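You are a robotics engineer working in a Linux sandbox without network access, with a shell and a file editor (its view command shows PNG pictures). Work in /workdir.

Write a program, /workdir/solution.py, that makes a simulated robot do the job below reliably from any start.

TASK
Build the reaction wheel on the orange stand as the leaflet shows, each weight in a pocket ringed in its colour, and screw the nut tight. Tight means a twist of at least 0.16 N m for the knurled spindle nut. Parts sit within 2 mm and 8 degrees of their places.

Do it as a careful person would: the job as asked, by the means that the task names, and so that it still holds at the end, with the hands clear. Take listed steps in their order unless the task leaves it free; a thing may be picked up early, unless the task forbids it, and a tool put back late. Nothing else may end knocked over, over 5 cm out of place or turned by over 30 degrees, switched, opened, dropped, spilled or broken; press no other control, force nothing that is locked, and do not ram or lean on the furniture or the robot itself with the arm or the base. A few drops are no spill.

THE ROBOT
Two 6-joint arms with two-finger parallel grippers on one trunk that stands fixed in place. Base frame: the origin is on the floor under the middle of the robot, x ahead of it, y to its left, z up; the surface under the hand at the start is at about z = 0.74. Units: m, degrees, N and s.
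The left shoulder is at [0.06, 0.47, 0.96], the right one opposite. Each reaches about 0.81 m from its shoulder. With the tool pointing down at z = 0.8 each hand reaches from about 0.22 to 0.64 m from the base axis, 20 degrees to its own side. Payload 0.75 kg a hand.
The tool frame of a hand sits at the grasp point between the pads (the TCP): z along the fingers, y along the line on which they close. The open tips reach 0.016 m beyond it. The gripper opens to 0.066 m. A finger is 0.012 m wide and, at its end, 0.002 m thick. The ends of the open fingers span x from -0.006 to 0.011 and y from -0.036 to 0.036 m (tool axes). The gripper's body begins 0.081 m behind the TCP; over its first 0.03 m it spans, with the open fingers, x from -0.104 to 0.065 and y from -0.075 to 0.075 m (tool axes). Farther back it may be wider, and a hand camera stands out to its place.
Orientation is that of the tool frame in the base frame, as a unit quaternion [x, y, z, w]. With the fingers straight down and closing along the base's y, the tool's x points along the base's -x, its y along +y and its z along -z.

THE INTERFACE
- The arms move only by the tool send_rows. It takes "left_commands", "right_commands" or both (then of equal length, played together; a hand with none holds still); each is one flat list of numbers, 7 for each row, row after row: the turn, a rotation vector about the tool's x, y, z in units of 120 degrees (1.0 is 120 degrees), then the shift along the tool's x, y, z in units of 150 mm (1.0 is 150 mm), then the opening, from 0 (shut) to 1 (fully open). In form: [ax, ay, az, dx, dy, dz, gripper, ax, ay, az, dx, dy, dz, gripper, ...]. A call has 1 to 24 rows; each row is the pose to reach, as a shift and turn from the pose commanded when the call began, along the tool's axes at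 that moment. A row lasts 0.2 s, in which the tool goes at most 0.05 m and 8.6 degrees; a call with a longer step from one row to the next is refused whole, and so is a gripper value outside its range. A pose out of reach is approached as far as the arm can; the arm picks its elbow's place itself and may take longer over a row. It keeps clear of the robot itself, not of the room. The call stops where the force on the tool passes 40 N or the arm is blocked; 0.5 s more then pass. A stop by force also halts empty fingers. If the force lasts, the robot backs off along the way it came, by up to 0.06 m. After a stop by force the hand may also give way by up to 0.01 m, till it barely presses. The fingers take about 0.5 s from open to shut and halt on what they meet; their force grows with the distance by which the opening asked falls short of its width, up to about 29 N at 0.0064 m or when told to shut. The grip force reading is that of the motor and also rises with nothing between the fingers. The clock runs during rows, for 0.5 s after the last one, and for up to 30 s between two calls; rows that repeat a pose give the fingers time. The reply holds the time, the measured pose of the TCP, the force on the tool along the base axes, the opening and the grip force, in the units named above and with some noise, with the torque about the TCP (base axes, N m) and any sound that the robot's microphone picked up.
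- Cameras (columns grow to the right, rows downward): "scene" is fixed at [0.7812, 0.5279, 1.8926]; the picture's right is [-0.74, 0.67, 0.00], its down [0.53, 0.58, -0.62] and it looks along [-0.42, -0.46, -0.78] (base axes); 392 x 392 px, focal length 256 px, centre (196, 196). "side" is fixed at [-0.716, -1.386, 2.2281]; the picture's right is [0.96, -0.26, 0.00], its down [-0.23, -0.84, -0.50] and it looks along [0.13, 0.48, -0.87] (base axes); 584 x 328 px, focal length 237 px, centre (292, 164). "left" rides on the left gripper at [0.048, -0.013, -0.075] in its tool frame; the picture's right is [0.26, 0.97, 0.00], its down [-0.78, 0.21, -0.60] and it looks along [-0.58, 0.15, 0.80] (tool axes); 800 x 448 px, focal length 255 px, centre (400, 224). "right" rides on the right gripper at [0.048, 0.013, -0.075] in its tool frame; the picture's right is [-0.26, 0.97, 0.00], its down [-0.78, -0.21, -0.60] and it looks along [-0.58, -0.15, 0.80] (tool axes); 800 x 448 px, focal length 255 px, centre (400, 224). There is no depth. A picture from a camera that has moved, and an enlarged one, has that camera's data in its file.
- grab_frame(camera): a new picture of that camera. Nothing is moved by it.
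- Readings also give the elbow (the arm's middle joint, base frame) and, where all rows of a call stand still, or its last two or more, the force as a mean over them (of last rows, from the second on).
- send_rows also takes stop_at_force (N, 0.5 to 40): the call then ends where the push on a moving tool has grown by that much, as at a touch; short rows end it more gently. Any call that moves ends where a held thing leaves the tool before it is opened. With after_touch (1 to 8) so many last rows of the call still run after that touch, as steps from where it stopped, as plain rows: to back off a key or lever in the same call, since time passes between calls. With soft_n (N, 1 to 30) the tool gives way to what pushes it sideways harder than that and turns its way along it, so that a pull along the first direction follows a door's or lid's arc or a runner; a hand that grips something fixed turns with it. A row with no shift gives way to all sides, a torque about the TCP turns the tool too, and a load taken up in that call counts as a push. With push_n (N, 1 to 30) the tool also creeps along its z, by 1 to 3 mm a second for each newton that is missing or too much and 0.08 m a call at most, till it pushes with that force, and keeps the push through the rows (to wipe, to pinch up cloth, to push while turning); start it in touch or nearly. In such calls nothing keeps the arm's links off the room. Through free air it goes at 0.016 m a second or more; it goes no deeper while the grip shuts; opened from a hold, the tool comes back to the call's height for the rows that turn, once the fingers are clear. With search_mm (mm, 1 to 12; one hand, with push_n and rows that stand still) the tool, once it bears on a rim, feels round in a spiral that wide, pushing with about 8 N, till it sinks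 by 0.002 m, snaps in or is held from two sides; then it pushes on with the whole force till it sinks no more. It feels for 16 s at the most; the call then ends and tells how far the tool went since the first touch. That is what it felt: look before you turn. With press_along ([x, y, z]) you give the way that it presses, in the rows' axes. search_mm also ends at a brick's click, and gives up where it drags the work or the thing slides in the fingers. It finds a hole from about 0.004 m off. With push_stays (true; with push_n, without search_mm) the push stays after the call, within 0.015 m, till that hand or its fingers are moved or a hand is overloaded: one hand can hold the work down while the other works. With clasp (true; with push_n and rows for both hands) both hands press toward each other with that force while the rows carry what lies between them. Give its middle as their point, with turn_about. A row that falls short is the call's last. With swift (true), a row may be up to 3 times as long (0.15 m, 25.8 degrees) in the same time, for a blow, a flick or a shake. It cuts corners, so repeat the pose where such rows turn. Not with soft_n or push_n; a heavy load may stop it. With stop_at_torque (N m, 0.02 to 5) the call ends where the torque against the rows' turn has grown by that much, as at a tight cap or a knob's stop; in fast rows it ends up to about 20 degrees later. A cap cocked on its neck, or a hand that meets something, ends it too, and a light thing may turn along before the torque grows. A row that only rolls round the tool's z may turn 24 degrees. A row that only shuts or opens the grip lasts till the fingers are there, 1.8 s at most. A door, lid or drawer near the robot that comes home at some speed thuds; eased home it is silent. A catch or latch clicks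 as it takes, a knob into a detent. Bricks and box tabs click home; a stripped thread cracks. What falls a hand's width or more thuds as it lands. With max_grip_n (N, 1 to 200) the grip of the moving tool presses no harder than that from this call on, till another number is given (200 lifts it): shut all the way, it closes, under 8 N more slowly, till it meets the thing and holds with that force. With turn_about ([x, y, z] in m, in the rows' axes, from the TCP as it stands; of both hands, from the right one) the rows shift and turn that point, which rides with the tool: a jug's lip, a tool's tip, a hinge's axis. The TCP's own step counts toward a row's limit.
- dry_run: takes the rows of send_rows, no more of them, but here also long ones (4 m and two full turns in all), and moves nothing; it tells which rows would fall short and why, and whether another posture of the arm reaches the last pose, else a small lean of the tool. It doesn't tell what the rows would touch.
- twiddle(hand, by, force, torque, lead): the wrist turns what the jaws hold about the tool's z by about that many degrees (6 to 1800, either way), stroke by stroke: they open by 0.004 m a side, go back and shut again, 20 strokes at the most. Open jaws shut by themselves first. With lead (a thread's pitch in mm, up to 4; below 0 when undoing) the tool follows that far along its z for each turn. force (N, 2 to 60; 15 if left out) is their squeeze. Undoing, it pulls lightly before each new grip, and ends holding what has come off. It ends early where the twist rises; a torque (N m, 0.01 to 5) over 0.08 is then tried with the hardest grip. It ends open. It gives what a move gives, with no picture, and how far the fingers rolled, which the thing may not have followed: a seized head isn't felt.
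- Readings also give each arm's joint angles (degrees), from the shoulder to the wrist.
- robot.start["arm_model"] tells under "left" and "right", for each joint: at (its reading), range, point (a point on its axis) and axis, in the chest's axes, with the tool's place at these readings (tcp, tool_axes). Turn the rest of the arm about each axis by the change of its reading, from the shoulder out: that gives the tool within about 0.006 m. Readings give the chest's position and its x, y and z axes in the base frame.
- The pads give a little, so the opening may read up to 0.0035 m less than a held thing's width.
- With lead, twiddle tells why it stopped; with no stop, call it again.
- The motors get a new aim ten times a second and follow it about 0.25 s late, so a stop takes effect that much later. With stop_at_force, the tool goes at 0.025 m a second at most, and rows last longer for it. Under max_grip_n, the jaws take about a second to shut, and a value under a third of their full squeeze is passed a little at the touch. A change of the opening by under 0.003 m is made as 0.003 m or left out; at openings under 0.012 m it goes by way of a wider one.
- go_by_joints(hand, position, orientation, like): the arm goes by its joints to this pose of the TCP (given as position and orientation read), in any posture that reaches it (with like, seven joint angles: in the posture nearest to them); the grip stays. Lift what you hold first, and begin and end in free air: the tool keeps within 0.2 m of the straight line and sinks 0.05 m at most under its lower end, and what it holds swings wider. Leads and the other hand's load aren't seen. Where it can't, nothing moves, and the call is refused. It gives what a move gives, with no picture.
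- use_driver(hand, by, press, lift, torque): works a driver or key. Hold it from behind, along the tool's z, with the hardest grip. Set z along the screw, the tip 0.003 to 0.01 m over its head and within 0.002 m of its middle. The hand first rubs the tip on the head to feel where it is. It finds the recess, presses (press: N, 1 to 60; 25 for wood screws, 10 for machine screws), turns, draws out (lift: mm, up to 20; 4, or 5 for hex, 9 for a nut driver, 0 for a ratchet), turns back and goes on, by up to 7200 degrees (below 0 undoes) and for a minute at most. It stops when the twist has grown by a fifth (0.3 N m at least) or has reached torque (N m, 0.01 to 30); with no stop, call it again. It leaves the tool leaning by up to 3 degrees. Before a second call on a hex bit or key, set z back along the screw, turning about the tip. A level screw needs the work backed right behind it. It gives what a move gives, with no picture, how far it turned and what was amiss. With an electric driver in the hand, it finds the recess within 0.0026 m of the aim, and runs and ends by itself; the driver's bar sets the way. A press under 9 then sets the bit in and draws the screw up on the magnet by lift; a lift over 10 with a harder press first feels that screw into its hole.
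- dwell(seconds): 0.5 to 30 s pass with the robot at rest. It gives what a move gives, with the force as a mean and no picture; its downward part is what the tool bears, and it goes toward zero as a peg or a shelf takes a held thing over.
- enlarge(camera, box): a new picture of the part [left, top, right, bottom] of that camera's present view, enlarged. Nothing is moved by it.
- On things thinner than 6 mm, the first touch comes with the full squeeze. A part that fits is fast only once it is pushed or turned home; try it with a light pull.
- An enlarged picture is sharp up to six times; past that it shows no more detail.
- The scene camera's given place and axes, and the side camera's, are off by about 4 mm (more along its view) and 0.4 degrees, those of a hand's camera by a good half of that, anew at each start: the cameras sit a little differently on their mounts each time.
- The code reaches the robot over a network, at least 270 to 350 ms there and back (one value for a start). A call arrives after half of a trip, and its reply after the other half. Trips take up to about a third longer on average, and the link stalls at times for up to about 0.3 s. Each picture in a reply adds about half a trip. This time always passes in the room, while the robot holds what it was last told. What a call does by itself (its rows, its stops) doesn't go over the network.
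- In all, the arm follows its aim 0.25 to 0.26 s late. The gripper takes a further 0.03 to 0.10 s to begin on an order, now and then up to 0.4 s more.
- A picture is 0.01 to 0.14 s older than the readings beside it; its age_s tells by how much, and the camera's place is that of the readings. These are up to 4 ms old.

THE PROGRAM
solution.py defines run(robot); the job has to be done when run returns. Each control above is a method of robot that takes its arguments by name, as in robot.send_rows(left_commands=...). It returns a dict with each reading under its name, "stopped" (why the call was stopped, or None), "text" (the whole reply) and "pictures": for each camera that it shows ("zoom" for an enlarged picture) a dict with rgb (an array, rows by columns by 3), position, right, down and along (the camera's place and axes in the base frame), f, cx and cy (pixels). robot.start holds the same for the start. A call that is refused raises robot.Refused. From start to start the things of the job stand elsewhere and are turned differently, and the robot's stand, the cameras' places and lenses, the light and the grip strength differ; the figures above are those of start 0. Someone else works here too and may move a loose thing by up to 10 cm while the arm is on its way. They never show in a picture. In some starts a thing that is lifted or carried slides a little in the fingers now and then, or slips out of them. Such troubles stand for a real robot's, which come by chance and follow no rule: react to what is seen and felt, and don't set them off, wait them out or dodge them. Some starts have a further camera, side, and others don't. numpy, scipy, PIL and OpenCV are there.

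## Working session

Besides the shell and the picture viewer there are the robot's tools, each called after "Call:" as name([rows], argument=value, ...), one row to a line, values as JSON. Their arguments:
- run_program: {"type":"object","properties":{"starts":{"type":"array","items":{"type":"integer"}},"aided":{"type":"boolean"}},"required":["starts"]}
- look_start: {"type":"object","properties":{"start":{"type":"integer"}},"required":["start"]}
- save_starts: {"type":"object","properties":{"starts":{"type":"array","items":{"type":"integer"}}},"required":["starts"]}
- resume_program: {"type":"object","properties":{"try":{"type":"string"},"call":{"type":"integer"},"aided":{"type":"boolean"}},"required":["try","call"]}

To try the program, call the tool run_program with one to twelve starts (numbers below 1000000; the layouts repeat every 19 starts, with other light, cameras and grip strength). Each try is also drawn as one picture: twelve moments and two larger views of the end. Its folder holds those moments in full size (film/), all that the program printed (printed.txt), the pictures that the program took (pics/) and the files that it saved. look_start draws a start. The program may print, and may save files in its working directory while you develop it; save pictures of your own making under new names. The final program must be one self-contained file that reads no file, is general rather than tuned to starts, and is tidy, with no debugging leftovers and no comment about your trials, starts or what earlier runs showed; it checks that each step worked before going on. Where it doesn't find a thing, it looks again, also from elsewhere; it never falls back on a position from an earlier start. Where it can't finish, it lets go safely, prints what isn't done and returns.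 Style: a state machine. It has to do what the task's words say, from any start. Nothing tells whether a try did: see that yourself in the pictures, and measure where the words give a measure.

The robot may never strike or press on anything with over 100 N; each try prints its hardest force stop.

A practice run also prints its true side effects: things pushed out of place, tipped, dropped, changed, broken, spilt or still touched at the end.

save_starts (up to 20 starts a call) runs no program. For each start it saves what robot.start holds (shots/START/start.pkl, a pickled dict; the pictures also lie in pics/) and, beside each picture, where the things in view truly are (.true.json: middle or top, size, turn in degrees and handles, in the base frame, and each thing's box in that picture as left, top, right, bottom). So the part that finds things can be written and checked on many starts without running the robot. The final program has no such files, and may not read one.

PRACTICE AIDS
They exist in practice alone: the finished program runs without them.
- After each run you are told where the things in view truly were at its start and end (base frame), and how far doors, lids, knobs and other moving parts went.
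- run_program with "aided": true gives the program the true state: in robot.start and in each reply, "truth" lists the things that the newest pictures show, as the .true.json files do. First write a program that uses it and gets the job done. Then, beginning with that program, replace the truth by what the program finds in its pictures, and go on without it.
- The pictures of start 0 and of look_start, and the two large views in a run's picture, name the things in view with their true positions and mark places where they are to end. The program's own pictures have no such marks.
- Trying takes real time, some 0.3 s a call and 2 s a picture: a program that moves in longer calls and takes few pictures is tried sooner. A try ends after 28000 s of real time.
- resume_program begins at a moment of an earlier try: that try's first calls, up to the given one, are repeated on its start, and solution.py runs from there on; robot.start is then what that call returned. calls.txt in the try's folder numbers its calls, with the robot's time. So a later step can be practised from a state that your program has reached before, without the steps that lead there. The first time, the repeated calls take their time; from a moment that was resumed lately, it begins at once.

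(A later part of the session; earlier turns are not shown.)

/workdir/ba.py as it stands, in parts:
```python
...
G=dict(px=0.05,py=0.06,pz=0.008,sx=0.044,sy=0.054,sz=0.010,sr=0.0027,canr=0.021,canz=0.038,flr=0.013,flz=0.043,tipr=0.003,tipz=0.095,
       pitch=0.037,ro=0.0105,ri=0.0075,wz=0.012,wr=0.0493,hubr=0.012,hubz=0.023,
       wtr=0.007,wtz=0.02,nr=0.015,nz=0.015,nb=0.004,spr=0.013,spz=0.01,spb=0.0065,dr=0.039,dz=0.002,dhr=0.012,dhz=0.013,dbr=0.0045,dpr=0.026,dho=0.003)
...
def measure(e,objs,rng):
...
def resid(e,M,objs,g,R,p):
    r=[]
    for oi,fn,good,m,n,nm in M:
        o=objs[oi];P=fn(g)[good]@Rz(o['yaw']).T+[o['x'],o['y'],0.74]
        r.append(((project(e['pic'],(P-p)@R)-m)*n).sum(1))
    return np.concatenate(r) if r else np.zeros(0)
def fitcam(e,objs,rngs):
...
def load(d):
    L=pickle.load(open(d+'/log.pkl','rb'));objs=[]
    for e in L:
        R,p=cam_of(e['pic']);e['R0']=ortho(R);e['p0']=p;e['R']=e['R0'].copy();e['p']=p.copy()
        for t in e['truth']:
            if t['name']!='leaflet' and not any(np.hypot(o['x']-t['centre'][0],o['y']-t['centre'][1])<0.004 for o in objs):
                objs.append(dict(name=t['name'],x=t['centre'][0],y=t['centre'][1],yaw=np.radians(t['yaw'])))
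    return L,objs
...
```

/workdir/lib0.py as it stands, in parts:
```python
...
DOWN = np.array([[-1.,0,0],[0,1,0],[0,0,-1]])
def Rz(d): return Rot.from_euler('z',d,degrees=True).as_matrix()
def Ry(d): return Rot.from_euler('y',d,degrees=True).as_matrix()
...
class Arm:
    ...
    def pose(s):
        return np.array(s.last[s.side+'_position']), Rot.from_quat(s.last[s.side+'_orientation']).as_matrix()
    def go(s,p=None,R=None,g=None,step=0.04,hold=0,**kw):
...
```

```bash
cd /workdir; cat > ba3.py <<'EOF'
from ba2 import *
D=pickle.load(open('tmp/ba.pkl','rb'))
keys=['px','py','pz','pb','sx','sy','sz','sr','canr','canz','flr','flz','pitch','ro','ri','wz','wr','wtr','wtz','nr','nz','nb','spr','spz','dr','dz','dhz','dbr']
for it in range(5):
    # Schur-style Gauss-Newton: globals = geometry + object places
    glob=[('G',k) for k in keys]+[(s,i,k) for s in D for i,o in enumerate(D[s][1]) for k in (('x','y','yaw') if o['name'] in('stand','pocketed reaction wheel') else ('x','y'))]+[('f',s,c) for s in D for c in ('left','right')]
    ix={g:i for i,g in enumerate(glob)};N=len(glob)
    H=np.zeros((N,N));b=np.zeros(N);stats={}
    for s,(L,objs) in D.items():
        for o in objs:o.setdefault('x0',o['x']);o.setdefault('y0',o['y'])
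        for e in L:
            e['q']=fitcam(e,objs,[2,1.5]);M=measure(e,objs,1.5)
            r=resid(e,M,objs,G,e['R'],e['p']);w=1/(1+(r/0.3)**2)/0.3**2
            k0=0
            for m in M: stats.setdefault(m[5],[]).append(r[k0:k0+len(m[3])]);k0+=len(m[3])
            Jc=np.stack([(resid(e,M,objs,G,Rot.from_rotvec(d[:3]).as_matrix()@e['R'],e['p']+d[3:])-r)/1e-6 for d in np.eye(6)*1e-6],1)
            Jg=np.zeros((len(r),N))
            for k in keys: Jg[:,ix['G',k]]=(resid(e,M,objs,{**G,k:G[k]+1e-6},e['R'],e['p'])-r)/1e-6
            for i in set(m[0] for m in M):
                for k in ('x','y','yaw'):
                    if (s,i,k) in ix:
                        o2=list(objs);o2[i]={**objs[i],k:objs[i][k]+1e-6};Jg[:,ix[s,i,k]]=(resid(e,M,o2,G,e['R'],e['p'])-r)/1e-6
            e2=dict(e);e2['pic']={**e['pic'],'f':e['pic']['f']+1e-3};Jg[:,ix['f',s,e['side']]]=(resid(e2,M,objs,G,e['R'],e['p'])-r)/1e-3
            A=Jc.T@(w[:,None]*Jc)+np.eye(6)*1e2;B=Jc.T@(w[:,None]*Jg)
            H+=Jg.T@(w[:,None]*Jg)-B.T@np.linalg.solve(A,B);b+=Jg.T@(w*r)-B.T@np.linalg.solve(A,Jc.T@(w*r))
        for i,o in enumerate(objs):
            if o['name']!='stand':
                for k in 'xy':j=ix[s,i,k];H[j,j]+=30/0.0003**2;b[j]+=30*(o[k]-o[k+'0'])/0.0003**2
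    for k in keys:H[ix['G',k],ix['G',k]]+=1/0.001**2
    H+=np.eye(N)*1e-3
    dx=-np.linalg.solve(H,b)
    for g,d in zip(glob,dx):
        if g[0]=='G':G[g[1]]+=d
        elif g[0]=='f':
            for e in D[g[1]][0]:
                if e['side']==g[2]:e['pic']['f']+=d
        else:D[g[0]][1][g[1]][g[2]]+=d
    print({k:round(float(G[k])*1000,2) for k in keys});print([(s,round(D[s][0][0]['pic']['f'],2),round(D[s][0][-1]['pic']['f'],2)) for s in D])
print({k:(round(float(np.median(np.concatenate(v))),2),round(float(np.median(abs(np.concatenate(v)))),2)) for k,v in stats.items()})
for s in D:
    print(D[s][1][-1]); print([(round(1000*(o['x']-o['x0']),1),round(1000*(o['y']-o['y0']),1)) for o in D[s][1]])
    for e in D[s][0]:e['q']=fitcam(e,D[s][1],[2,1.5])
pickle.dump((D,G),open('tmp/ba3.pkl','wb'))
EOF
time python3 ba3.py 2>&1 | sed 's/np.float64//g'
```

```text
{'px': 54.93, 'py': 64.96, 'pz': 8.62, 'pb': 0.39, 'sx': 47.93, 'sy': 57.96, 'sz': 10.99, 'sr': 3.06, 'canr': 22.18, 'canz': 36.29, 'flr': 13.16, 'flz': 39.89, 'pitch': 36.98, 'ro': 10.44, 'ri': 7.45, 'wz': 11.95, 'wr': 49.64, 'wtr': 6.86, 'wtz': 19.82, 'nr': 14.94, 'nz': 14.74, 'nb': 4.08, 'spr': 12.94, 'spz': 9.94, 'dr': 38.92, 'dz': 2.32, 'dhz': 12.25, 'dbr': 4.27}
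[(0, (254.6), (254.54)), (3, (254.54), (254.43)), (5, (254.73), (255.17))]
{'px': 54.89, 'py': 64.92, 'pz': 8.98, 'pb': 0.33, 'sx': 47.9, 'sy': 57.96, 'sz': 11.03, 'sr': 3.25, 'canr': 22.28, 'canz': 36.41, 'flr': 13.24, 'flz': 39.9, 'pitch': 36.96, 'ro': 10.41, 'ri': 7.43, 'wz': 11.9, 'wr': 49.74, 'wtr': 6.8, 'wtz': 19.71, 'nr': 14.91, 'nz': 14.6, 'nb': 4.11, 'spr': 12.92, 'spz': 9.85, 'dr': 38.87, 'dz': 2.49, 'dhz': 12.11, 'dbr': 4.16}
[(0, (254.47), (254.4)), (3, (254.46), (254.26)), (5, (254.65), (255.24))]
{'px': 54.87, 'py': 64.91, 'pz': 9.12, 'pb': 0.3, 'sx': 47.9, 'sy': 57.97, 'sz': 11.07, 'sr': 3.34, 'canr': 22.22, 'canz': 36.56, 'flr': 13.31, 'flz': 39.85, 'pitch': 36.95, 'ro': 10.4, 'ri': 7.42, 'wz': 11.88, 'wr': 49.78, 'wtr': 6.77, 'wtz': 19.64, 'nr': 14.89, 'nz': 14.54, 'nb': 4.14, 'spr': 12.92, 'spz': 9.78, 'dr': 38.84, 'dz': 2.6, 'dhz': 12.06, 'dbr': 4.1}
[(0, (254.46), (254.4)), (3, (254.46), (254.2)), (5, (254.57), (255.29))]
{'px': 54.87, 'py': 64.9, 'pz': 9.18, 'pb': 0.29, 'sx': 47.9, 'sy': 57.98, 'sz': 11.16, 'sr': 3.38, 'canr': 22.16, 'canz': 36.75, 'flr': 13.34, 'flz': 39.8, 'pitch': 36.94, 'ro': 10.4, 'ri': 7.41, 'wz': 11.87, 'wr': 49.79, 'wtr': 6.75, 'wtz': 19.6, 'nr': 14.88, 'nz': 14.52, 'nb': 4.15, 'spr': 12.91, 'spz': 9.74, 'dr': 38.82, 'dz': 2.67, 'dhz': 12.05, 'dbr': 4.07}
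[(0, (254.46), (254.45)), (3, (254.46), (254.16)), (5, (254.6), (255.29))]
{'px': 54.87, 'py': 64.9, 'pz': 9.2, 'pb': 0.29, 'sx': 47.9, 'sy': 57.98, 'sz': 11.24, 'sr': 3.39, 'canr': 22.16, 'canz': 36.82, 'flr': 13.41, 'flz': 39.73, 'pitch': 36.94, 'ro': 10.4, 'ri': 7.41, 'wz': 11.87, 'wr': 49.79, 'wtr': 6.73, 'wtz': 19.58, 'nr': 14.88, 'nz': 14.51, 'nb': 4.15, 'spr': 12.91, 'spz': 9.7, 'dr': 38.81, 'dz': 2.7, 'dhz': 12.04, 'dbr': 4.05}
[(0, (254.47), (254.52)), (3, (254.45), (254.15)), (5, (254.6), (255.32))]
{'ro': (-0.03, 0.1), 'ri': (0.04, 0.13), 'wr': (0.02, 0.08), 'wtr': (0.04, 0.12), 'dr': (0.01, 0.09), 'dbr': (0.03, 0.14), 'nr': (0.05, 0.15), 'nb': (0.03, 0.12), 'plate': (-0.01, 0.06), 'sr': (-0.05, 0.2), 'flr': (-0.14, 0.98), 'platelow': (0.0, 0.07), 'canr': (-0.64, 0.64), 'spr': (0.02, 0.14)}
{'name': 'stand', 'x': (0.4920272893516786), 'y': (0.10995008530643366), 'yaw': (-0.00016686610466941379), 'x0': (0.49234472938034657), 'y0': (0.10974292126337203)}
[((-0.0), (-0.1)), ((0.1), (-0.0)), ((0.1), (0.2)), ((-0.0), (0.0)), ((0.1), (-0.1)), ((-0.0), (0.0)), ((-0.3), (-0.0)), ((0.1), (-0.0)), ((0.0), (0.1)), ((-0.1), (0.1)), ((0.1), (-0.2)), ((-0.1), (0.1)), ((-0.3), (0.2))]
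{'name': 'stand', 'x': (0.49215537544869936), 'y': (0.11020682159690283), 'yaw': (0.0004953163090170516), 'x0': (0.4924069676440757), 'y0': (0.11010920949983967)}
[((0.2), (-0.1)), ((-0.1), (0.0)), ((0.1), (0.1)), ((-0.0), (0.0)), ((-0.3), (-0.1)), ((0.0), (0.1)), ((0.2), (0.0)), ((0.0), (0.1)), ((-0.1), (0.1)), ((0.0), (-0.1)), ((-0.0), (-0.2)), ((-0.2), (-0.0)), ((-0.3), (0.1))]
{'name': 'stand', 'x': (0.49195333640834116), 'y': (0.11017754380440635), 'yaw': (0.000510987270190243), 'x0': (0.49246039714935425), 'y0': (0.10986559184591405)}
[((0.3), (0.2)), ((-0.1), (0.3)), ((-0.1), (0.0)), ((-0.1), (0.0)), ((-0.3), (0.2)), ((0.0), (-0.1)), ((0.1), (-0.1)), ((0.2), (-0.1)), ((0.1), (-0.1)), ((0.2), (0.0)), ((-0.0), (-0.2)), ((-0.3), (-0.1)), ((-0.5), (0.3))]
real	0m50.262s
user	1m35.378s
sys	0m0.655s
```

```bash
cd /workdir; cat > em.py <<'EOF'
import numpy as np,pickle
from scipy.spatial.transform import Rotation as Rot
from scipy.optimize import least_squares
np.set_printoptions(precision=2,suppress=True,linewidth=190)
def rv(v):return Rot.from_rotvec(v).as_matrix()
def chain(side,q):
    sg=-1 if side=='left' else 1
    ax=[(0,0,sg),(0,1,0),(0,1,0),(0,0,sg),(0,1,0),(0,0,sg)]
    off=[(0.06,-sg*0.47,0.96),(0,0,0),(0.05955,0,0.3),(0,0,0.2),(0,0,0.1),(0,0,0.105)]
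    R=np.eye(3);p=np.zeros(3);A=[];P=[]
    for a,o,qq in zip(ax,off,q):
        p=p+R@o;A.append(R@a);P.append(p);R=R@rv(np.array(a)*qq)
    return np.array(A),np.array(P),R,p+R@[0,0,0.095]
D,G=pickle.load(open('tmp/ba3.pkl','rb'))
def data(s,side):
    out=[]
    for e in D[s][0]:
        if e['side']!=side:continue
        q=np.radians(np.delete(e['read'][side+'_joint angles'],2));A,P,R,t=chain(side,q)
        Rt=Rot.from_quat(e['read'][side+'_orientation']).as_matrix()
        out.append(dict(q=q,A=A,P=P,R=R,t=t,dp=e['p']-e['p0'],dr=Rot.from_matrix(e['R']@e['R0'].T).as_rotvec(),p0=e['p0'],n=e['q'][0],chk=t-e['read'][side+'_position'],F=e['read'].get(side+'_mean force',[0,0,0]),e=e))
    return out
if __name__=='__main__':
  for s in D:
    d=data(s,'left')
    print(s,np.abs([x['chk'] for x in d]).max(0)*1000)
    for i,x in enumerate(d):
        dt=x['dp']+np.cross(x['dr'],x['t']-x['p0'])
        print(i,np.degrees(x['q']).round(0),'rot tool',np.degrees(x['R'].T@x['dr']),'base',np.degrees(x['dr']),'tcp base',dt*1000,'tool',x['R'].T@dt*1000)
    break
EOF
python3 em.py
```

```text
0 [0.71 0.7  1.04]
0 [40. 53. 35.  0. 92. -0.] rot tool [-3.03 -0.79 -1.01] base [ 1.84 -2.54  1.  ] tcp base [-0.28 -4.25 -0.64] tool [-2.49 -3.46  0.63]
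1 [39. 33. 76.  0. 58. -0.] rot tool [-2.4  -0.8   0.64] base [ 1.4  -2.2  -0.08] tcp base [-1.49 -4.78  0.4 ] tool [-1.96 -4.63  0.05]
2 [ 39.  21. 102.   0.  28.  -1.] rot tool [-1.07 -0.81  1.58] base [ 0.79 -1.71 -0.87] tcp base [-4.38 -6.74  1.19] tool [-1.42 -7.97 -0.61]
3 [ 40.  13. 124.   3.  -1.  -3.] rot tool [ 0.73 -0.85  1.88] base [ 0.06 -1.15 -1.87] tcp base [-6.21 -7.36  1.23] tool [-0.83 -9.63 -0.94]
4 [ 40.  20. 102.   1.  28.  -1.] rot tool [-0.97 -0.81  1.58] base [ 0.73 -1.67 -0.87] tcp base [-4.21 -6.71  1.11] tool [-1.47 -7.85 -0.39]
5 [40. 31. 78.  0. 57. -0.] rot tool [-2.28 -0.81  0.68] base [ 1.3  -2.15 -0.07] tcp base [-1.54 -4.97  0.69] tool [-2.12 -4.81 -0.15]
6 [40. 53. 36. -0. 92. -0.] rot tool [-3.03 -0.81 -0.97] base [ 1.81 -2.57  0.96] tcp base [-0.33 -4.29 -0.41] tool [-2.49 -3.51  0.4 ]
7 [39. 53. 38. -0. 91. 39.] rot tool [-1.87 -2.5  -0.93] base [ 1.87 -2.52  0.86] tcp base [ 0.76 -4.74 -0.29] tool [-0.79 -4.74  0.2 ]
8 [39. 53. 34. -0. 92. -0.] rot tool [-3.03 -0.81 -1.01] base [ 1.83 -2.56  1.  ] tcp base [-0.46 -4.31 -0.38] tool [-2.38 -3.62  0.36]
9 [ 40.  54.  34.  -0.  93. -40.] rot tool [-2.78  1.2  -1.02] base [ 1.69 -2.52  1.  ] tcp base [-0.53 -3.42 -0.54] tool [-3.26 -1.15  0.52]
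10 [40. 54. 34. -0. 92. -1.] rot tool [-3.06 -0.8  -1.02] base [ 1.83 -2.59  1.  ] tcp base [-0.25 -4.14 -0.29] tool [-2.48 -3.32  0.27]
11 [ 46.  32.  79. -15.  56.  48.] rot tool [-0.79 -2.38  0.73] base [ 0.78 -2.45 -0.48] tcp base [-0.75 -7.27  2.08] tool [-0.58 -7.27 -2.11]
12 [ 33.  31.  79.  16.  56. -49.] rot tool [-2.03  1.26  0.62] base [ 1.78 -1.71  0.11] tcp base [-2.57 -2.46 -1.98] tool [-0.91 -3.13  2.43]
13 [40. 13. 91.  0. 56. -0.] rot tool [-2.2  -0.85  0.73] base [ 1.23 -2.13  0.05] tcp base [-1.1  -4.25  0.71] tool [-2.01 -3.97 -0.05]
14 [40. 26. 86.  0. 47. -0.] rot tool [-1.96 -0.82  1.02] base [ 1.16 -2.03 -0.29] tcp base [-2.35 -5.17  0.73] tool [-1.67 -5.47 -0.18]
15 [40. 30. 85.  0. 46. -0.] rot tool [-1.92 -0.84  1.08] base [ 1.13 -2.03 -0.37] tcp base [-2.46 -5.72  0.73] tool [-1.92 -5.97 -0.1 ]
16 [39. 48. 44. -0. 88. 89.] rot tool [ 0.57 -2.97 -0.79] base [ 1.9  -2.36  0.79] tcp base [ 1.9  -4.67  0.08] tool [ 2.34 -4.46 -0.1 ]
17 [ 40.  52.  37.  -0.  91. -69.] rot tool [-1.97  2.48 -0.96] base [ 1.68 -2.69  0.95] tcp base [-0.75 -2.58 -0.36] tool [-2.68  0.15  0.35]
18 [11. 38. 70.  0. 73. -1.] rot tool [-3.01 -1.01 -0.05] base [ 2.74 -1.6  -0.02] tcp base [-0.04 -2.46  0.46] tool [-0.46 -2.42 -0.46]
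19 [11. 43. 70.  0. 67. -1.] rot tool [-2.83 -0.84  0.23] base [ 2.6  -1.4  -0.24] tcp base [ 0.03 -2.97  0.35] tool [-0.63 -2.9  -0.33]
20 [11. 34. 92.  1. 40. -1.] rot tool [-1.91 -0.97  1.32] base [ 1.93 -1.39 -0.82] tcp base [-1.26 -5.13  1.26] tool [-0.08 -5.29 -1.24]
21 [ 11.  23. 113.   4.  15.  -4.] rot tool [-0.56 -1.01  1.86] base [ 1.15 -1.29 -1.35] tcp base [-2.47 -8.03  1.69] tool [-0.1  -8.39 -1.78]
22 [11. 32. 93.  1. 40. -1.] rot tool [-1.84 -0.97  1.31] base [ 1.88 -1.39 -0.78] tcp base [-1.15 -4.95  1.27] tool [-0.19 -5.1  -1.22]
23 [11. 44. 70.  1. 66. -1.] rot tool [-2.95 -1.06  0.25] base [ 2.68 -1.64 -0.23] tcp base [-0.16 -3.02  0.51] tool [-0.45 -2.99 -0.48]
24 [10. 44. 73.  0. 65. 38.] rot tool [-1.68 -2.51  0.33] base [ 2.66 -1.42 -0.39] tcp base [ 0.66 -2.9   0.7 ] tool [ 0.81 -2.86 -0.71]
25 [ 12.  44.  70.   0.  66. -39.] rot tool [-2.79  1.21  0.27] base [ 2.69 -1.41 -0.27] tcp base [-0.59 -2.46  0.46] tool [-1.55 -2.   -0.44]
26 [  6.  30.  96.  19.  40. -49.] rot tool [-1.86  0.81  1.27] base [ 2.15 -0.86 -0.6 ] tcp base [-3.19 -3.35 -0.58] tool [ 0.36 -4.61  0.58]
27 [ 16.  28.  99. -17.  38.  47.] rot tool [-0.39 -2.08  1.38] base [ 1.45 -1.72 -1.16] tcp base [ 0.62 -7.49  2.77] tool [ 0.75 -7.32 -3.17]
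28 [11. 32. 69.  0. 79. -0.] rot tool [-3.05 -1.26 -0.32] base [ 2.74 -1.84  0.32] tcp base [-0.44 -2.21  0.37] tool [-0.01 -2.26 -0.35]
29 [56. 38. 67.  0. 65. -0.] rot tool [-2.57 -0.79  0.3 ] base [ 0.8  -2.58  0.14] tcp base [-2.1  -4.96  0.01] tool [-2.88 -4.53  0.48]
30 [ 55.  24. 102.  -0.  26.   0.] rot tool [-0.95 -0.77  1.57] base [ 0.26 -1.73 -0.93] tcp base [-5.97 -6.78  0.79] tool [-2.36 -8.75  0.32]
31 [ 55.  20. 121.  -1.  -5.   0.] rot tool [ 1.03 -0.75  1.74] base [-0.35 -0.8  -1.98] tcp base [-10.63  -8.81   1.05] tool [ -1.76 -13.74   0.07]
32 [53. 65. 18.  0. 85. -1.] rot tool [-2.82 -0.73 -0.71] base [ 0.93 -2.54  1.29] tcp base [-2.06 -5.   -0.38] tool [-2.7  -4.6   0.96]
33 [53. 37. 82. -0. 31.  0.] rot tool [-1.11 -0.79  1.48] base [ 0.39 -1.84 -0.71] tcp base [-6.17 -6.49  0.59] tool [-1.66 -8.81  0.23]
34 [ 53.  32. 102.   1.   0.  -2.] rot tool [ 0.65 -0.77  1.76] base [-0.13 -1.1  -1.7 ] tcp base [-7.65 -6.48  0.72] tool [ -1.09 -10.    -0.04]
```

```bash
cd /workdir; cat > em2.py <<'EOF'
from em import *
def grav(x):
    # unit gravity torque shapes: point masses at elbow, forearm, wrist, hand
    P=x['P'];A=x['A'];g=np.array([0,0,-9.81])
    ms=[(1,(P[1]+P[2])/2,0.8),(2,(P[2]+P[3])/2,0.32),(3,(P[3]+P[4])/2,0.41),(4,P[5],0.12),(5,x['t']-x['R']@[0,0,0.09],0.5)]
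    return np.array([sum(m*A[j]@np.cross(c-P[j],g) for k,c,m in ms if k>=j) for j in range(6)])
def design(x,opts):
    A,P=x['A'],x['P'];c=x['p0']
    Jq=np.vstack([A.T,np.cross(A,c-P).T]);cols=[Jq];names=['dq%d'%j for j in range(6)];pri=[0.05]*6
    R=x['R'];cols.append(np.block([[R,np.zeros((3,3))],[np.zeros((3,3)),R]]));names+=['cr']*3+['cp']*3;pri+=[0.004]*3+[0.003]*3
    tau=grav(x)
    if 'g' in opts: cols.append((Jq*tau)[:,1:5]);names+=['g1','g2','g3','g4'];pri+=[0.02]*4
    if 'sg' in opts: cols.append((Jq*np.tanh(tau/0.02))[:,3:5]);names+=['s3','s4'];pri+=[0.02]*2
    if 'gain' in opts: cols.append(Jq*(x['q']-np.radians([40,30,80,0,50,0])));names+=['k%d'%j for j in range(6)];pri+=[0.02]*6
    if 'base' in opts: cols.append(np.block([[np.eye(3),np.zeros((3,3))],[np.cross(np.eye(3),c-P[0]).T,np.eye(3)]]));names+=['br']*3+['bp']*3;pri+=[0.01]*3+[0.003]*3
    return np.hstack(cols),names,np.array(pri)
if __name__=='__main__':
 for opts in ([],['g'],['g','sg'],['g','gain'],['g','base']):
  print(opts)
  for s in D:
   for side in ('left','right'):
    d=data(s,side);W=np.array([1/0.001]*3+[1/0.0003]*3)
    J=[design(x,opts) for x in d];pri=J[0][2];y=[np.r_[x['dr']-0*x['dr'],x['dp']] for x in d]
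    w=np.ones(len(d))
    for it in range(6):
        A=np.vstack([j[0]*W[:,None]*ww for j,ww in zip(J,w)]+[np.diag(1/pri)]);b=np.concatenate([yy*W*ww for yy,ww in zip(y,w)]+[0*pri])
        th=np.linalg.lstsq(A,b,rcond=None)[0];r=np.array([yy-j[0]@th for j,yy in zip(J,y)]);w=1/np.sqrt(1+((r*W)**2).mean(1)/4)
    print(s,side,'dq',np.degrees(th[:6]),'cr',np.degrees(th[6:9]),'cp',th[9:12]*1000,'rest',np.degrees(th[12:]),'| rms deg',np.degrees(np.median(abs(r[:,:3]),0))*1.5,'mm',np.median(abs(r[:,3:]),0)*1500)
    if opts==['g'] and side=='left' and s==0:
        for x,rr in zip(d,r):print('    ',np.degrees(x['q']).round(0),np.degrees(x['R'].T@rr[:3]),x['R'].T@rr[3:]*1000,x['n'])
EOF
python3 em2.py
```

```text
[]
0 left dq [ 1.21 -0.08  0.31 -2.93 -1.07  2.07] cr [-0.16 -0.02 -0.03] cp [ 0.42 -1.88 -0.63] rest [] | rms deg [0.07 0.07 0.03] mm [0.4  0.67 0.46]
0 right dq [ 0.77  0.45 -0.72 -2.24  0.52 -0.06] cr [ 0.13  0.01 -0.01] cp [-0.55  0.52  3.21] rest [] | rms deg [0.05 0.03 0.07] mm [0.34 0.13 0.19]
3 left dq [ 0.1   1.21 -1.26 -1.03  1.56  3.61] cr [-0.11  0.02 -0.04] cp [ 2.28  0.08 -4.26] rest [] | rms deg [0.12 0.07 0.07] mm [0.55 1.36 0.92]
3 right dq [-0.06  0.87 -1.12 -0.52  2.    3.86] cr [-0.07  0.3   0.03] cp [-2.59 -2.68  4.02] rest [] | rms deg [0.09 0.11 0.12] mm [0.15 0.63 0.35]
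5 left dq [-0.87 -0.26  0.32  2.29 -0.43  1.48] cr [ 0.2   0.01 -0.02] cp [-1.38 -1.92  1.92] rest [] | rms deg [0.05 0.05 0.04] mm [0.76 0.33 0.4 ]
5 right dq [-0.16  0.45  0.06 -0.52  1.16 -1.31] cr [0.03 0.18 0.01] cp [ 3.71 -2.64 -4.  ] rest [] | rms deg [0.06 0.08 0.07] mm [1.02 1.06 0.38]
['g']
0 left dq [ 1.21 -0.36  0.56 -2.93 -1.05  2.07] cr [-0.16 -0.01 -0.02] cp [ 0.44 -1.88 -0.24] rest [ 0.03 -0.08  0.05  0.09] | rms deg [0.07 0.07 0.03] mm [0.49 0.65 0.36]
     [40. 53. 35.  0. 92. -0.] [ 0.07  0.05 -0.01] [-0.28  0.18  0.2 ] 319
     [39. 33. 76.  0. 58. -0.] [-0.02  0.05 -0.  ] [-0.38 -0.23  0.09] 251
     [ 39.  21. 102.   0.  28.  -1.] [-0.09  0.05  0.03] [-0.07 -0.46  0.04] 176
     [ 40.  13. 124.   3.  -1.  -3.] [0.06 0.02 0.18] [0.55 2.15 0.34] 192
     [ 40.  20. 102.   1.  28.  -1.] [-0.02  0.04  0.03] [-0.18 -0.23  0.23] 170
     [40. 31. 78.  0. 57. -0.] [ 0.02  0.04 -0.01] [-0.51 -0.27 -0.04] 251
     [40. 53. 36. -0. 92. -0.] [ 0.07  0.02 -0.01] [-0.25  0.12  0.01] 328
     [39. 53. 38. -0. 91. 39.] [ 0.08  0.01 -0.  ] [-0.29  0.11 -0.19] 190
     [39. 53. 34. -0. 92. -0.] [ 0.07  0.01 -0.  ] [-0.11  0.02 -0.02] 318
     [ 40.  54.  34.  -0.  93. -40.] [ 0.18 -0.01  0.  ] [-0.34  0.48  0.14] 172
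     [40. 54. 34. -0. 92. -1.] [ 0.04  0.02 -0.01] [-0.19  0.28 -0.11] 306
     [ 46.  32.  79. -15.  56.  48.] [-0.06  0.02  0.02] [ 0.11 -0.51  0.29] 435
     [ 33.  31.  79.  16.  56. -49.] [-0.01 -0.03 -0.01] [-0.12  0.26  0.26] 175
     [40. 13. 91.  0. 56. -0.] [0.   0.06 0.05] [-0.44 -0.58  0.3 ] 344
     [40. 26. 86.  0. 47. -0.] [-0.05  0.04 -0.01] [-0.18 -0.22  0.1 ] 226
     [40. 30. 85.  0. 46. -0.] [-0.05  0.01 -0.  ] [-0.41 -0.34  0.18] 169
     [39. 48. 44. -0. 88. 89.] [-0.05 -0.01 -0.02] [ 0.29 -0.24 -0.34] 441
     [ 40.  52.  37.  -0.  91. -69.] [ 0.02  0.05 -0.02] [-0.46 -0.05 -0.01] 165
     [11. 38. 70.  0. 73. -1.] [-0.01 -0.19 -0.03] [ 1.51  0.2  -0.57] 338
     [11. 43. 70.  0. 67. -1.] [ 0.05 -0.04 -0.04] [ 1.02  0.38 -0.59] 206
     [11. 34. 92.  1. 40. -1.] [-0.12 -0.17  0.01] [ 1.3   0.2  -0.89] 215
     [ 11.  23. 113.   4.  15.  -4.] [-0.13 -0.24  0.08] [ 1.18  0.32 -0.8 ] 335
     [11. 32. 93.  1. 40. -1.] [-0.07 -0.18  0.  ] [ 1.23  0.49 -0.87] 279
     [11. 44. 70.  1. 66. -1.] [-0.09 -0.27 -0.05] [ 1.48  0.18 -0.54] 267
     [10. 44. 73.  0. 65. 38.] [ 0.11 -0.21 -0.04] [ 1.21  1.33 -0.86] 178
     [ 12.  44.  70.   0.  66. -39.] [-0.01  0.17 -0.02] [ 0.42 -0.35 -0.86] 197
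     [  6.  30.  96.  19.  40. -49.] [-0.17 -0.1   0.02] [ 0.96 -0.22 -0.89] 306
     [ 16.  28.  99. -17.  38.  47.] [-0.05 -0.2   0.  ] [ 1.15  0.43 -0.9 ] 288
     [11. 32. 69.  0. 79. -0.] [-0.01 -0.4  -0.01] [ 2.31 -0.03 -0.24] 343
     [56. 38. 67.  0. 65. -0.] [ 0.04  0.06 -0.05] [-1.21 -0.39  0.37] 156
     [ 55.  24. 102.  -0.  26.   0.] [-0.07  0.1  -0.04] [-1.09 -0.84  0.97] 168
     [ 55.  20. 121.  -1.  -5.   0.] [0.11 0.09 0.04] [-0.49 -0.74  1.3 ] 157
     [53. 65. 18.  0. 85. -1.] [ 0.02  0.05 -0.04] [-0.45  0.24  0.47] 114
     [53. 37. 82. -0. 31.  0.] [-0.05  0.06  0.03] [-0.18  0.03  0.67] 107
     [ 53.  32. 102.   1.   0.  -2.] [0.   0.06 0.08] [0.33 3.54 0.99] 141
0 right dq [ 0.78  0.46 -0.64 -2.24  0.51 -0.06] cr [ 0.13  0.01 -0.01] cp [-0.6   0.48  3.39] rest [-0.01 -0.02  0.15  0.01] | rms deg [0.04 0.02 0.07] mm [0.33 0.1  0.13]
3 left dq [ 0.1   1.99 -2.55 -1.03  1.43  3.61] cr [-0.11  0.01 -0.05] cp [ 2.18  0.08 -5.29] rest [-0.1   0.43 -0.62  0.06] | rms deg [0.1  0.09 0.07] mm [0.65 1.16 0.49]
3 right dq [-0.09  1.35 -1.22 -0.53  1.97  3.86] cr [-0.11  0.27  0.03] cp [-3.   -2.39  3.65] rest [-0.07  0.05 -0.18 -0.17] | rms deg [0.08 0.11 0.11] mm [0.24 0.63 0.23]
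5 left dq [-0.87 -0.52  0.18  2.29 -0.43  1.48] cr [ 0.2   0.04 -0.01] cp [-1.42 -1.91  2.48] rest [ 0.02  0.07 -0.16  0.19] | rms deg [0.03 0.08 0.04] mm [0.71 0.28 0.28]
5 right dq [-0.15  0.51  0.03 -0.51  1.15 -1.31] cr [0.03 0.18 0.01] cp [ 3.74 -2.69 -4.03] rest [-0.01  0.01 -0.43  0.02] | rms deg [0.05 0.08 0.06] mm [1.   1.09 0.33]
['g', 'sg']
0 left dq [ 1.21 -0.36  0.54 -2.93 -1.05  2.07] cr [-0.16 -0.02 -0.02] cp [ 0.43 -1.91 -0.24] rest [ 0.03 -0.07 -1.05  0.16  0.15 -0.02] | rms deg [0.08 0.07 0.03] mm [0.51 0.63 0.38]
0 right dq [ 0.78  0.46 -0.65 -2.24  0.51 -0.05] cr [ 0.14  0.01 -0.01] cp [-0.6   0.47  3.4 ] rest [-0.01 -0.02  0.23  0.02 -0.01 -0.  ] | rms deg [0.04 0.02 0.07] mm [0.33 0.11 0.13]
3 left dq [ 0.11  2.01 -2.62 -1.04  1.41  3.6 ] cr [-0.12  0.01 -0.05] cp [ 2.19  0.1  -5.36] rest [-0.1   0.46  3.24  0.26 -0.53 -0.06] | rms deg [0.07 0.11 0.05] mm [0.71 1.02 0.42]
3 right dq [-0.1   1.32 -1.26 -0.56  1.98  3.86] cr [-0.13  0.3   0.03] cp [-2.89 -2.3   3.63] rest [-0.07  0.06 -0.83 -0.05  0.08 -0.07] | rms deg [0.07 0.1  0.12] mm [0.25 0.6  0.21]
5 left dq [-0.87 -0.51  0.17  2.28 -0.44  1.48] cr [ 0.2   0.04 -0.01] cp [-1.41 -1.89  2.46] rest [ 0.02  0.07  0.85  0.23 -0.13 -0.01] | rms deg [0.03 0.07 0.04] mm [0.71 0.28 0.29]
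5 right dq [-0.18  0.48 -0.07 -0.52  1.16 -1.32] cr [0.02 0.21 0.01] cp [ 3.92 -2.49 -4.04] rest [-0.01  0.04 -0.67  0.31  0.03 -0.11] | rms deg [0.09 0.06 0.06] mm [1.   1.15 0.39]
['g', 'gain']
0 left dq [ 1.21 -1.35  1.39 -2.93 -1.16  2.07] cr [-0.17 -0.01 -0.02] cp [ 0.42 -1.89 -0.43] rest [ 0.19 -0.34 -0.55  0.5   0.05 -0.72 -0.16 -0.28  0.07  0.01] | rms deg [0.07 0.07 0.02] mm [0.65 0.54 0.5 ]
0 right dq [ 0.79  0.31 -0.49 -2.24  0.46 -0.08] cr [ 0.12  0.01 -0.01] cp [-0.42  0.65  2.96] rest [ 0.02 -0.07  0.1   0.03 -0.16 -0.32 -0.15 -0.   -0.06 -0.01] | rms deg [0.04 0.02 0.07] mm [0.3  0.07 0.13]
3 left dq [ 0.07  2.26 -2.38 -1.01  1.28  3.62] cr [-0.12  0.03 -0.04] cp [ 2.19  0.18 -5.35] rest [-0.14  0.38  0.61  0.67 -0.33  0.13 -0.01  0.67  0.21  0.01] | rms deg [0.09 0.07 0.13] mm [0.39 0.69 0.65]
3 right dq [ 0.11  0.65 -1.76 -0.59  2.11  3.87] cr [-0.11  0.37  0.04] cp [-1.99 -2.16  3.75] rest [ 0.05  0.1  -1.38 -0.02 -1.13 -0.13  0.41  0.07  0.14  0.06] | rms deg [0.07 0.08 0.07] mm [0.31 0.35 0.23]
5 left dq [-0.87 -0.08  0.72  2.29 -0.54  1.47] cr [ 0.21  0.04 -0.01] cp [-1.64 -2.03  1.98] rest [-0.05 -0.05  0.17 -0.02  0.14 -0.11 -0.41  0.17 -0.24  0.03] | rms deg [0.04 0.08 0.03] mm [0.49 0.24 0.24]
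5 right dq [ 0.26 -0.39 -1.42 -0.49  1.44 -1.21] cr [0.14 0.4  0.01] cp [ 5.22 -3.97 -2.74] rest [ 0.13  0.29 -2.01  0.17 -1.12  0.52  1.1   0.06  0.34  0.04] | rms deg [0.05 0.05 0.07] mm [0.84 0.38 0.26]
['g', 'base']
0 left dq [ 0.83 -0.41  0.13 -2.87 -1.    1.75] cr [-0.02 -0.03 -0.02] cp [ 0.52 -1.42 -1.22] rest [ 0.02  0.01 -0.21  0.17  0.23  0.11 -0.03 -0.13 -0.16 -0.04] | rms deg [0.06 0.08 0.02] mm [0.34 0.2  0.17]
0 right dq [ 0.57 -0.03 -0.25 -2.32  0.55 -0.24] cr [ 0.19  0.09 -0.01] cp [-0.86 -0.75  3.49] rest [ 0.03 -0.06 -0.1  -0.04  0.19  0.09  0.02 -0.08  0.14 -0.1 ] | rms deg [0.03 0.02 0.06] mm [0.17 0.18 0.09]
3 left dq [ 0.2   0.05  0.   -0.8   1.5   3.68] cr [-0.01 -0.   -0.03] cp [ 2.79 -0.01 -0.76] rest [ 0.03 -0.02 -0.    0.2   0.17 -0.33 -0.01  0.24 -0.06 -0.05] | rms deg [0.05 0.07 0.03] mm [0.2  0.25 0.19]
3 right dq [ 0.14  1.55 -0.8  -0.43  1.98  4.14] cr [-0.18  0.18  0.02] cp [-1.73  0.91  3.31] rest [-0.04  0.04  0.32 -0.17  0.35 -0.67  0.01  0.33 -0.04  0.01] | rms deg [0.05 0.06 0.08] mm [0.2  0.22 0.11]
5 left dq [-0.84 -0.11  0.06  2.35 -0.32  1.48] cr [ 0.25  0.14 -0.  ] cp [-2.32 -1.99  1.18] rest [ 0.02 -0.   -0.31  0.01 -0.06 -0.25  0.03 -0.08  0.06 -0.11] | rms deg [0.04 0.05 0.04] mm [0.26 0.28 0.21]
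5 right dq [ 0.31 -0.    0.7  -0.26  1.12 -0.82] cr [-0.1   0.07 -0.  ] cp [ 5.12 -0.49 -3.57] rest [ 0.02  0.02 -0.07  0.1  -0.16 -0.57  0.01  0.4  -0.03  0.02] | rms deg [0.03 0.02 0.04] mm [0.3  0.34 0.33]
```

```bash
cd /workdir; cat > lib1.py <<'EOF'
def rv(v):return Rot.from_rotvec(v).as_matrix()
EL=0.05955
def fk(side,q):
    sg=-1 if side=='left' else 1
    ax=[(0,0,sg),(0,1,0),(0,1,0),(0,0,sg),(0,1,0),(0,0,sg)]
    off=[(0.06,-sg*0.47,0.96),(0,0,0),(EL,0,0.3),(0,0,0.2),(0,0,0.1),(0,0,0.105)]
    R=np.eye(3);p=np.zeros(3)
    for a,o,qq in zip(ax,off,q):
        p=p+R@o;R=R@rv(np.array(a)*qq)
    return p+R@[0,0,0.0948],R
def ik(side,p,R):
    sg=-1 if side=='left' else 1
    w=p-R[:,2]*0.1998-[0.06,-sg*0.47,0.96]
    az=math.atan2(w[1],w[0]);r=math.hypot(w[0],w[1]);d=np.linalg.norm(w)
    a=math.hypot(EL,0.3);b=0.3;o=math.atan2(EL,0.3)
    bend=math.acos(min(1,(d*d-a*a-b*b)/(2*a*b)))
    q2=math.atan2(r,w[2])-math.atan2(b*math.sin(bend),a+b*math.cos(bend))-o;q3=bend+o
    M=(rv([0,0,az])@rv([0,q2+q3,0])).T@R
    q5=math.acos(M[2,2]);q4=math.atan2(M[1,2],M[0,2]);q6=math.atan2(M[2,1],-M[2,0])
    return np.array([sg*az,q2,q3,sg*q4,q5,sg*q6])
def ori(side,p,tilt,daz=0):
    sy=0.47 if side=='left' else -0.47
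    return Rz(math.degrees(math.atan2(p[1]-sy,p[0]-0.06))+daz)@Ry(-tilt)@DOWN
EOF
cat lib0.py lib1.py > solution.py; cat >> solution.py <<'EOF'
LOG=[]
def run(robot):
    L=Arm(robot,'left'); Rr=Arm(robot,'right')
    Rr.go([0.3,-0.3,1.0])
    rng=np.random.default_rng(1)
    def goq(arm,q,tag,**kw):
        p,R=fk(arm.side,q);r=arm.go(p,R,**kw)
        LOG.append(dict(tag=tag,q=q.copy(),qr=ik(arm.side,*arm.pose()),read={k:v for k,v in r.items() if k.startswith(arm.side)},t=r['time']))
    for c,tilt in (([0.49,0.11,0.89],15),([0.42,0.25,0.85],0)):
        c=np.array(c);q0=ik('left',c,ori('left',c,tilt))
        goq(L,q0,'init');goq(L,q0,'hold');goq(L,q0,'hold')
        q=q0.copy();sg=np.array([1,1,-1,1,1,1])
        for st,n in ((0.2,14),(-0.2,20),(0.1,30),(-1,3),(1,3)):
            for i in range(n):
                q+=np.radians(st)*sg;goq(L,q,'step')
        for i in range(25):
            goq(L,q0+np.radians(rng.uniform(-2.5,2.5,6)),'rand',hold=i%2*2)
    pickle.dump(LOG,open('log.pkl','wb'))
EOF
```

```text
(no output)
```

Call:
run_program(starts=[0,3])

```text
start 0: the program ran to its end; ended at 215 s after 197 calls; force stops 0; side effects: none; picture: runs/006_start0/film.png
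truly, at the start (base frame, m): spacer ring middle [0.4, 0.207, 0.745], turned -93.0 degrees; pocketed reaction wheel middle [0.555, 0.369, 0.751], turned -61.0 degrees; brass rim weight middle [0.371, -0.063, 0.75], turned -86.0 degrees; steel rim weight middle [0.369, 0.055, 0.75], turned -113.0 degrees; aluminium rim weight middle [0.327, -0.113, 0.75], turned -63.0 degrees; steel rim weight middle [0.552, -0.109, 0.75], turned -74.0 degrees; brass rim weight middle [0.382, -0.005, 0.75], turned -55.0 degrees; steel rim weight middle [0.397, -0.145, 0.75], turned -106.0 degrees; steel rim weight middle [0.497, -0.061, 0.75], turned -85.0 degrees; clamp disc middle [0.589, -0.025, 0.746], turned -84.0 degrees; knurled spindle nut middle [0.513, 0.229, 0.747], turned -57.0 degrees
truly, at the end (base frame, m): spacer ring middle [0.4, 0.207, 0.745], turned -93.0 degrees; pocketed reaction wheel middle [0.555, 0.369, 0.751], turned -61.0 degrees; brass rim weight middle [0.371, -0.063, 0.75], turned -86.0 degrees; steel rim weight middle [0.369, 0.055, 0.75], turned -113.0 degrees; aluminium rim weight middle [0.327, -0.113, 0.75], turned -63.0 degrees; steel rim weight middle [0.552, -0.109, 0.75], turned -74.0 degrees; brass rim weight middle [0.382, -0.005, 0.75], turned -55.0 degrees; steel rim weight middle [0.397, -0.145, 0.75], turned -106.0 degrees; steel rim weight middle [0.497, -0.061, 0.75], turned -85.0 degrees; clamp disc middle [0.589, -0.025, 0.746], turned -84.0 degrees; knurled spindle nut middle [0.513, 0.229, 0.747], turned -57.0 degrees; leaflet middle [0.773, 0.233, 0.873], turned -95.0 degrees

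start 3: the program ran to its end; ended at 224 s after 197 calls; force stops 0; side effects: none; picture: runs/006_start3/film.png
truly, at the start (base frame, m): spacer ring middle [0.4, 0.159, 0.745], turned -94.0 degrees; pocketed reaction wheel middle [0.557, 0.341, 0.751], turned -68.0 degrees; brass rim weight middle [0.602, -0.006, 0.75], turned -104.0 degrees; steel rim weight middle [0.343, 0.092, 0.75], turned -115.0 degrees; aluminium rim weight middle [0.378, -0.114, 0.75], turned -53.0 degrees; brass rim weight middle [0.319, -0.05, 0.75], turned -66.0 degrees; steel rim weight middle [0.415, -0.125, 0.75], turned -105.0 degrees; aluminium rim weight middle [0.452, -0.032, 0.75], turned -62.0 degrees; steel rim weight middle [0.376, 0.018, 0.75], turned -110.0 degrees; clamp disc middle [0.621, -0.092, 0.746], turned -84.0 degrees; knurled spindle nut middle [0.607, 0.19, 0.747], turned -87.0 degrees
truly, at the end (base frame, m): spacer ring middle [0.4, 0.159, 0.745], turned -94.0 degrees; pocketed reaction wheel middle [0.557, 0.341, 0.751], turned -68.0 degrees; steel rim weight middle [0.343, 0.092, 0.75], turned -115.0 degrees; aluminium rim weight middle [0.378, -0.114, 0.75], turned -53.0 degrees; brass rim weight middle [0.319, -0.05, 0.75], turned -66.0 degrees; steel rim weight middle [0.415, -0.125, 0.75], turned -105.0 degrees; aluminium rim weight middle [0.452, -0.032, 0.75], turned -62.0 degrees; steel rim weight middle [0.376, 0.018, 0.75], turned -110.0 degrees; clamp disc middle [0.621, -0.092, 0.746], turned -84.0 degrees; knurled spindle nut middle [0.607, 0.19, 0.747], turned -87.0 degrees; leaflet middle [0.759, 0.187, 0.873], turned -92.0 degrees
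```

```bash
cd /workdir; python3 -c "import matplotlib" ; cat > plot.py <<'EOF'
import numpy as np,cv2
COL=[(0,0,0),(0,0,255),(255,0,0),(0,150,0),(0,150,255),(200,0,200)]
def panel(series,w=800,h=220,title='',lines=True):
    im=np.full((h,w,3),255,'u1')
    xs=np.concatenate([np.asarray(s[0],float) for s in series]);ys=np.concatenate([np.asarray(s[1],float) for s in series])
    x0,x1,y0,y1=xs.min(),xs.max()+1e-9,ys.min(),ys.max()+1e-9
    X=lambda x:int(45+(x-x0)/(x1-x0)*(w-55));Y=lambda y:int(h-18-(y-y0)/(y1-y0)*(h-30))
    for y in np.linspace(y0,y1,5):cv2.line(im,(45,Y(y)),(w,Y(y)),(225,)*3);cv2.putText(im,'%.2f'%y,(0,Y(y)+4),0,0.38,(0,0,0))
    for x in np.linspace(x0,x1,6):cv2.putText(im,'%.3g'%x,(X(x)-15,h-3),0,0.38,(0,0,0))
    if y0<0<y1:cv2.line(im,(45,Y(0)),(w,Y(0)),(150,)*3)
    for s,c in zip(series,COL):
        p=[(X(x),Y(y)) for x,y in zip(*s)]
        for a in p:cv2.circle(im,a,2,c,-1)
        if lines:cv2.polylines(im,[np.array(p)],False,c)
    cv2.putText(im,title,(50,12),0,0.45,(0,0,0));return im
def grid(ps,cols,out='tmp/v.png'):
    while len(ps)%cols:ps.append(ps[0]*0+255)
    cv2.imwrite(out,np.vstack([np.hstack(ps[i:i+cols]) for i in range(0,len(ps),cols)]))
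EOF
python3 - <<'EOF'
import pickle,numpy as np
from plot import *
ps=[]
Ls=[pickle.load(open(f'runs/006_start{s}/log.pkl','rb')) for s in (0,3)]
for j in range(6):
    for L in Ls:
        q=np.degrees([e['q'][j] for e in L]);r=np.degrees([e['qr'][j] for e in L]);n=np.arange(len(L))
        q0=np.r_[np.full(98,q[0]),np.full(98,q[98])]
        ps.append(panel([(n,np.clip(q-q0,-3,3)*0.3),(n,r-q)],title=f'j{j} cmd*0.3 (black), read-cmd (red)',w=900))
grid(ps,2)
EOF
```

```text
Traceback (most recent call last):
  File "<string>", line 1, in <module>
    import matplotlib
ModuleNotFoundError: No module named 'matplotlib'
```

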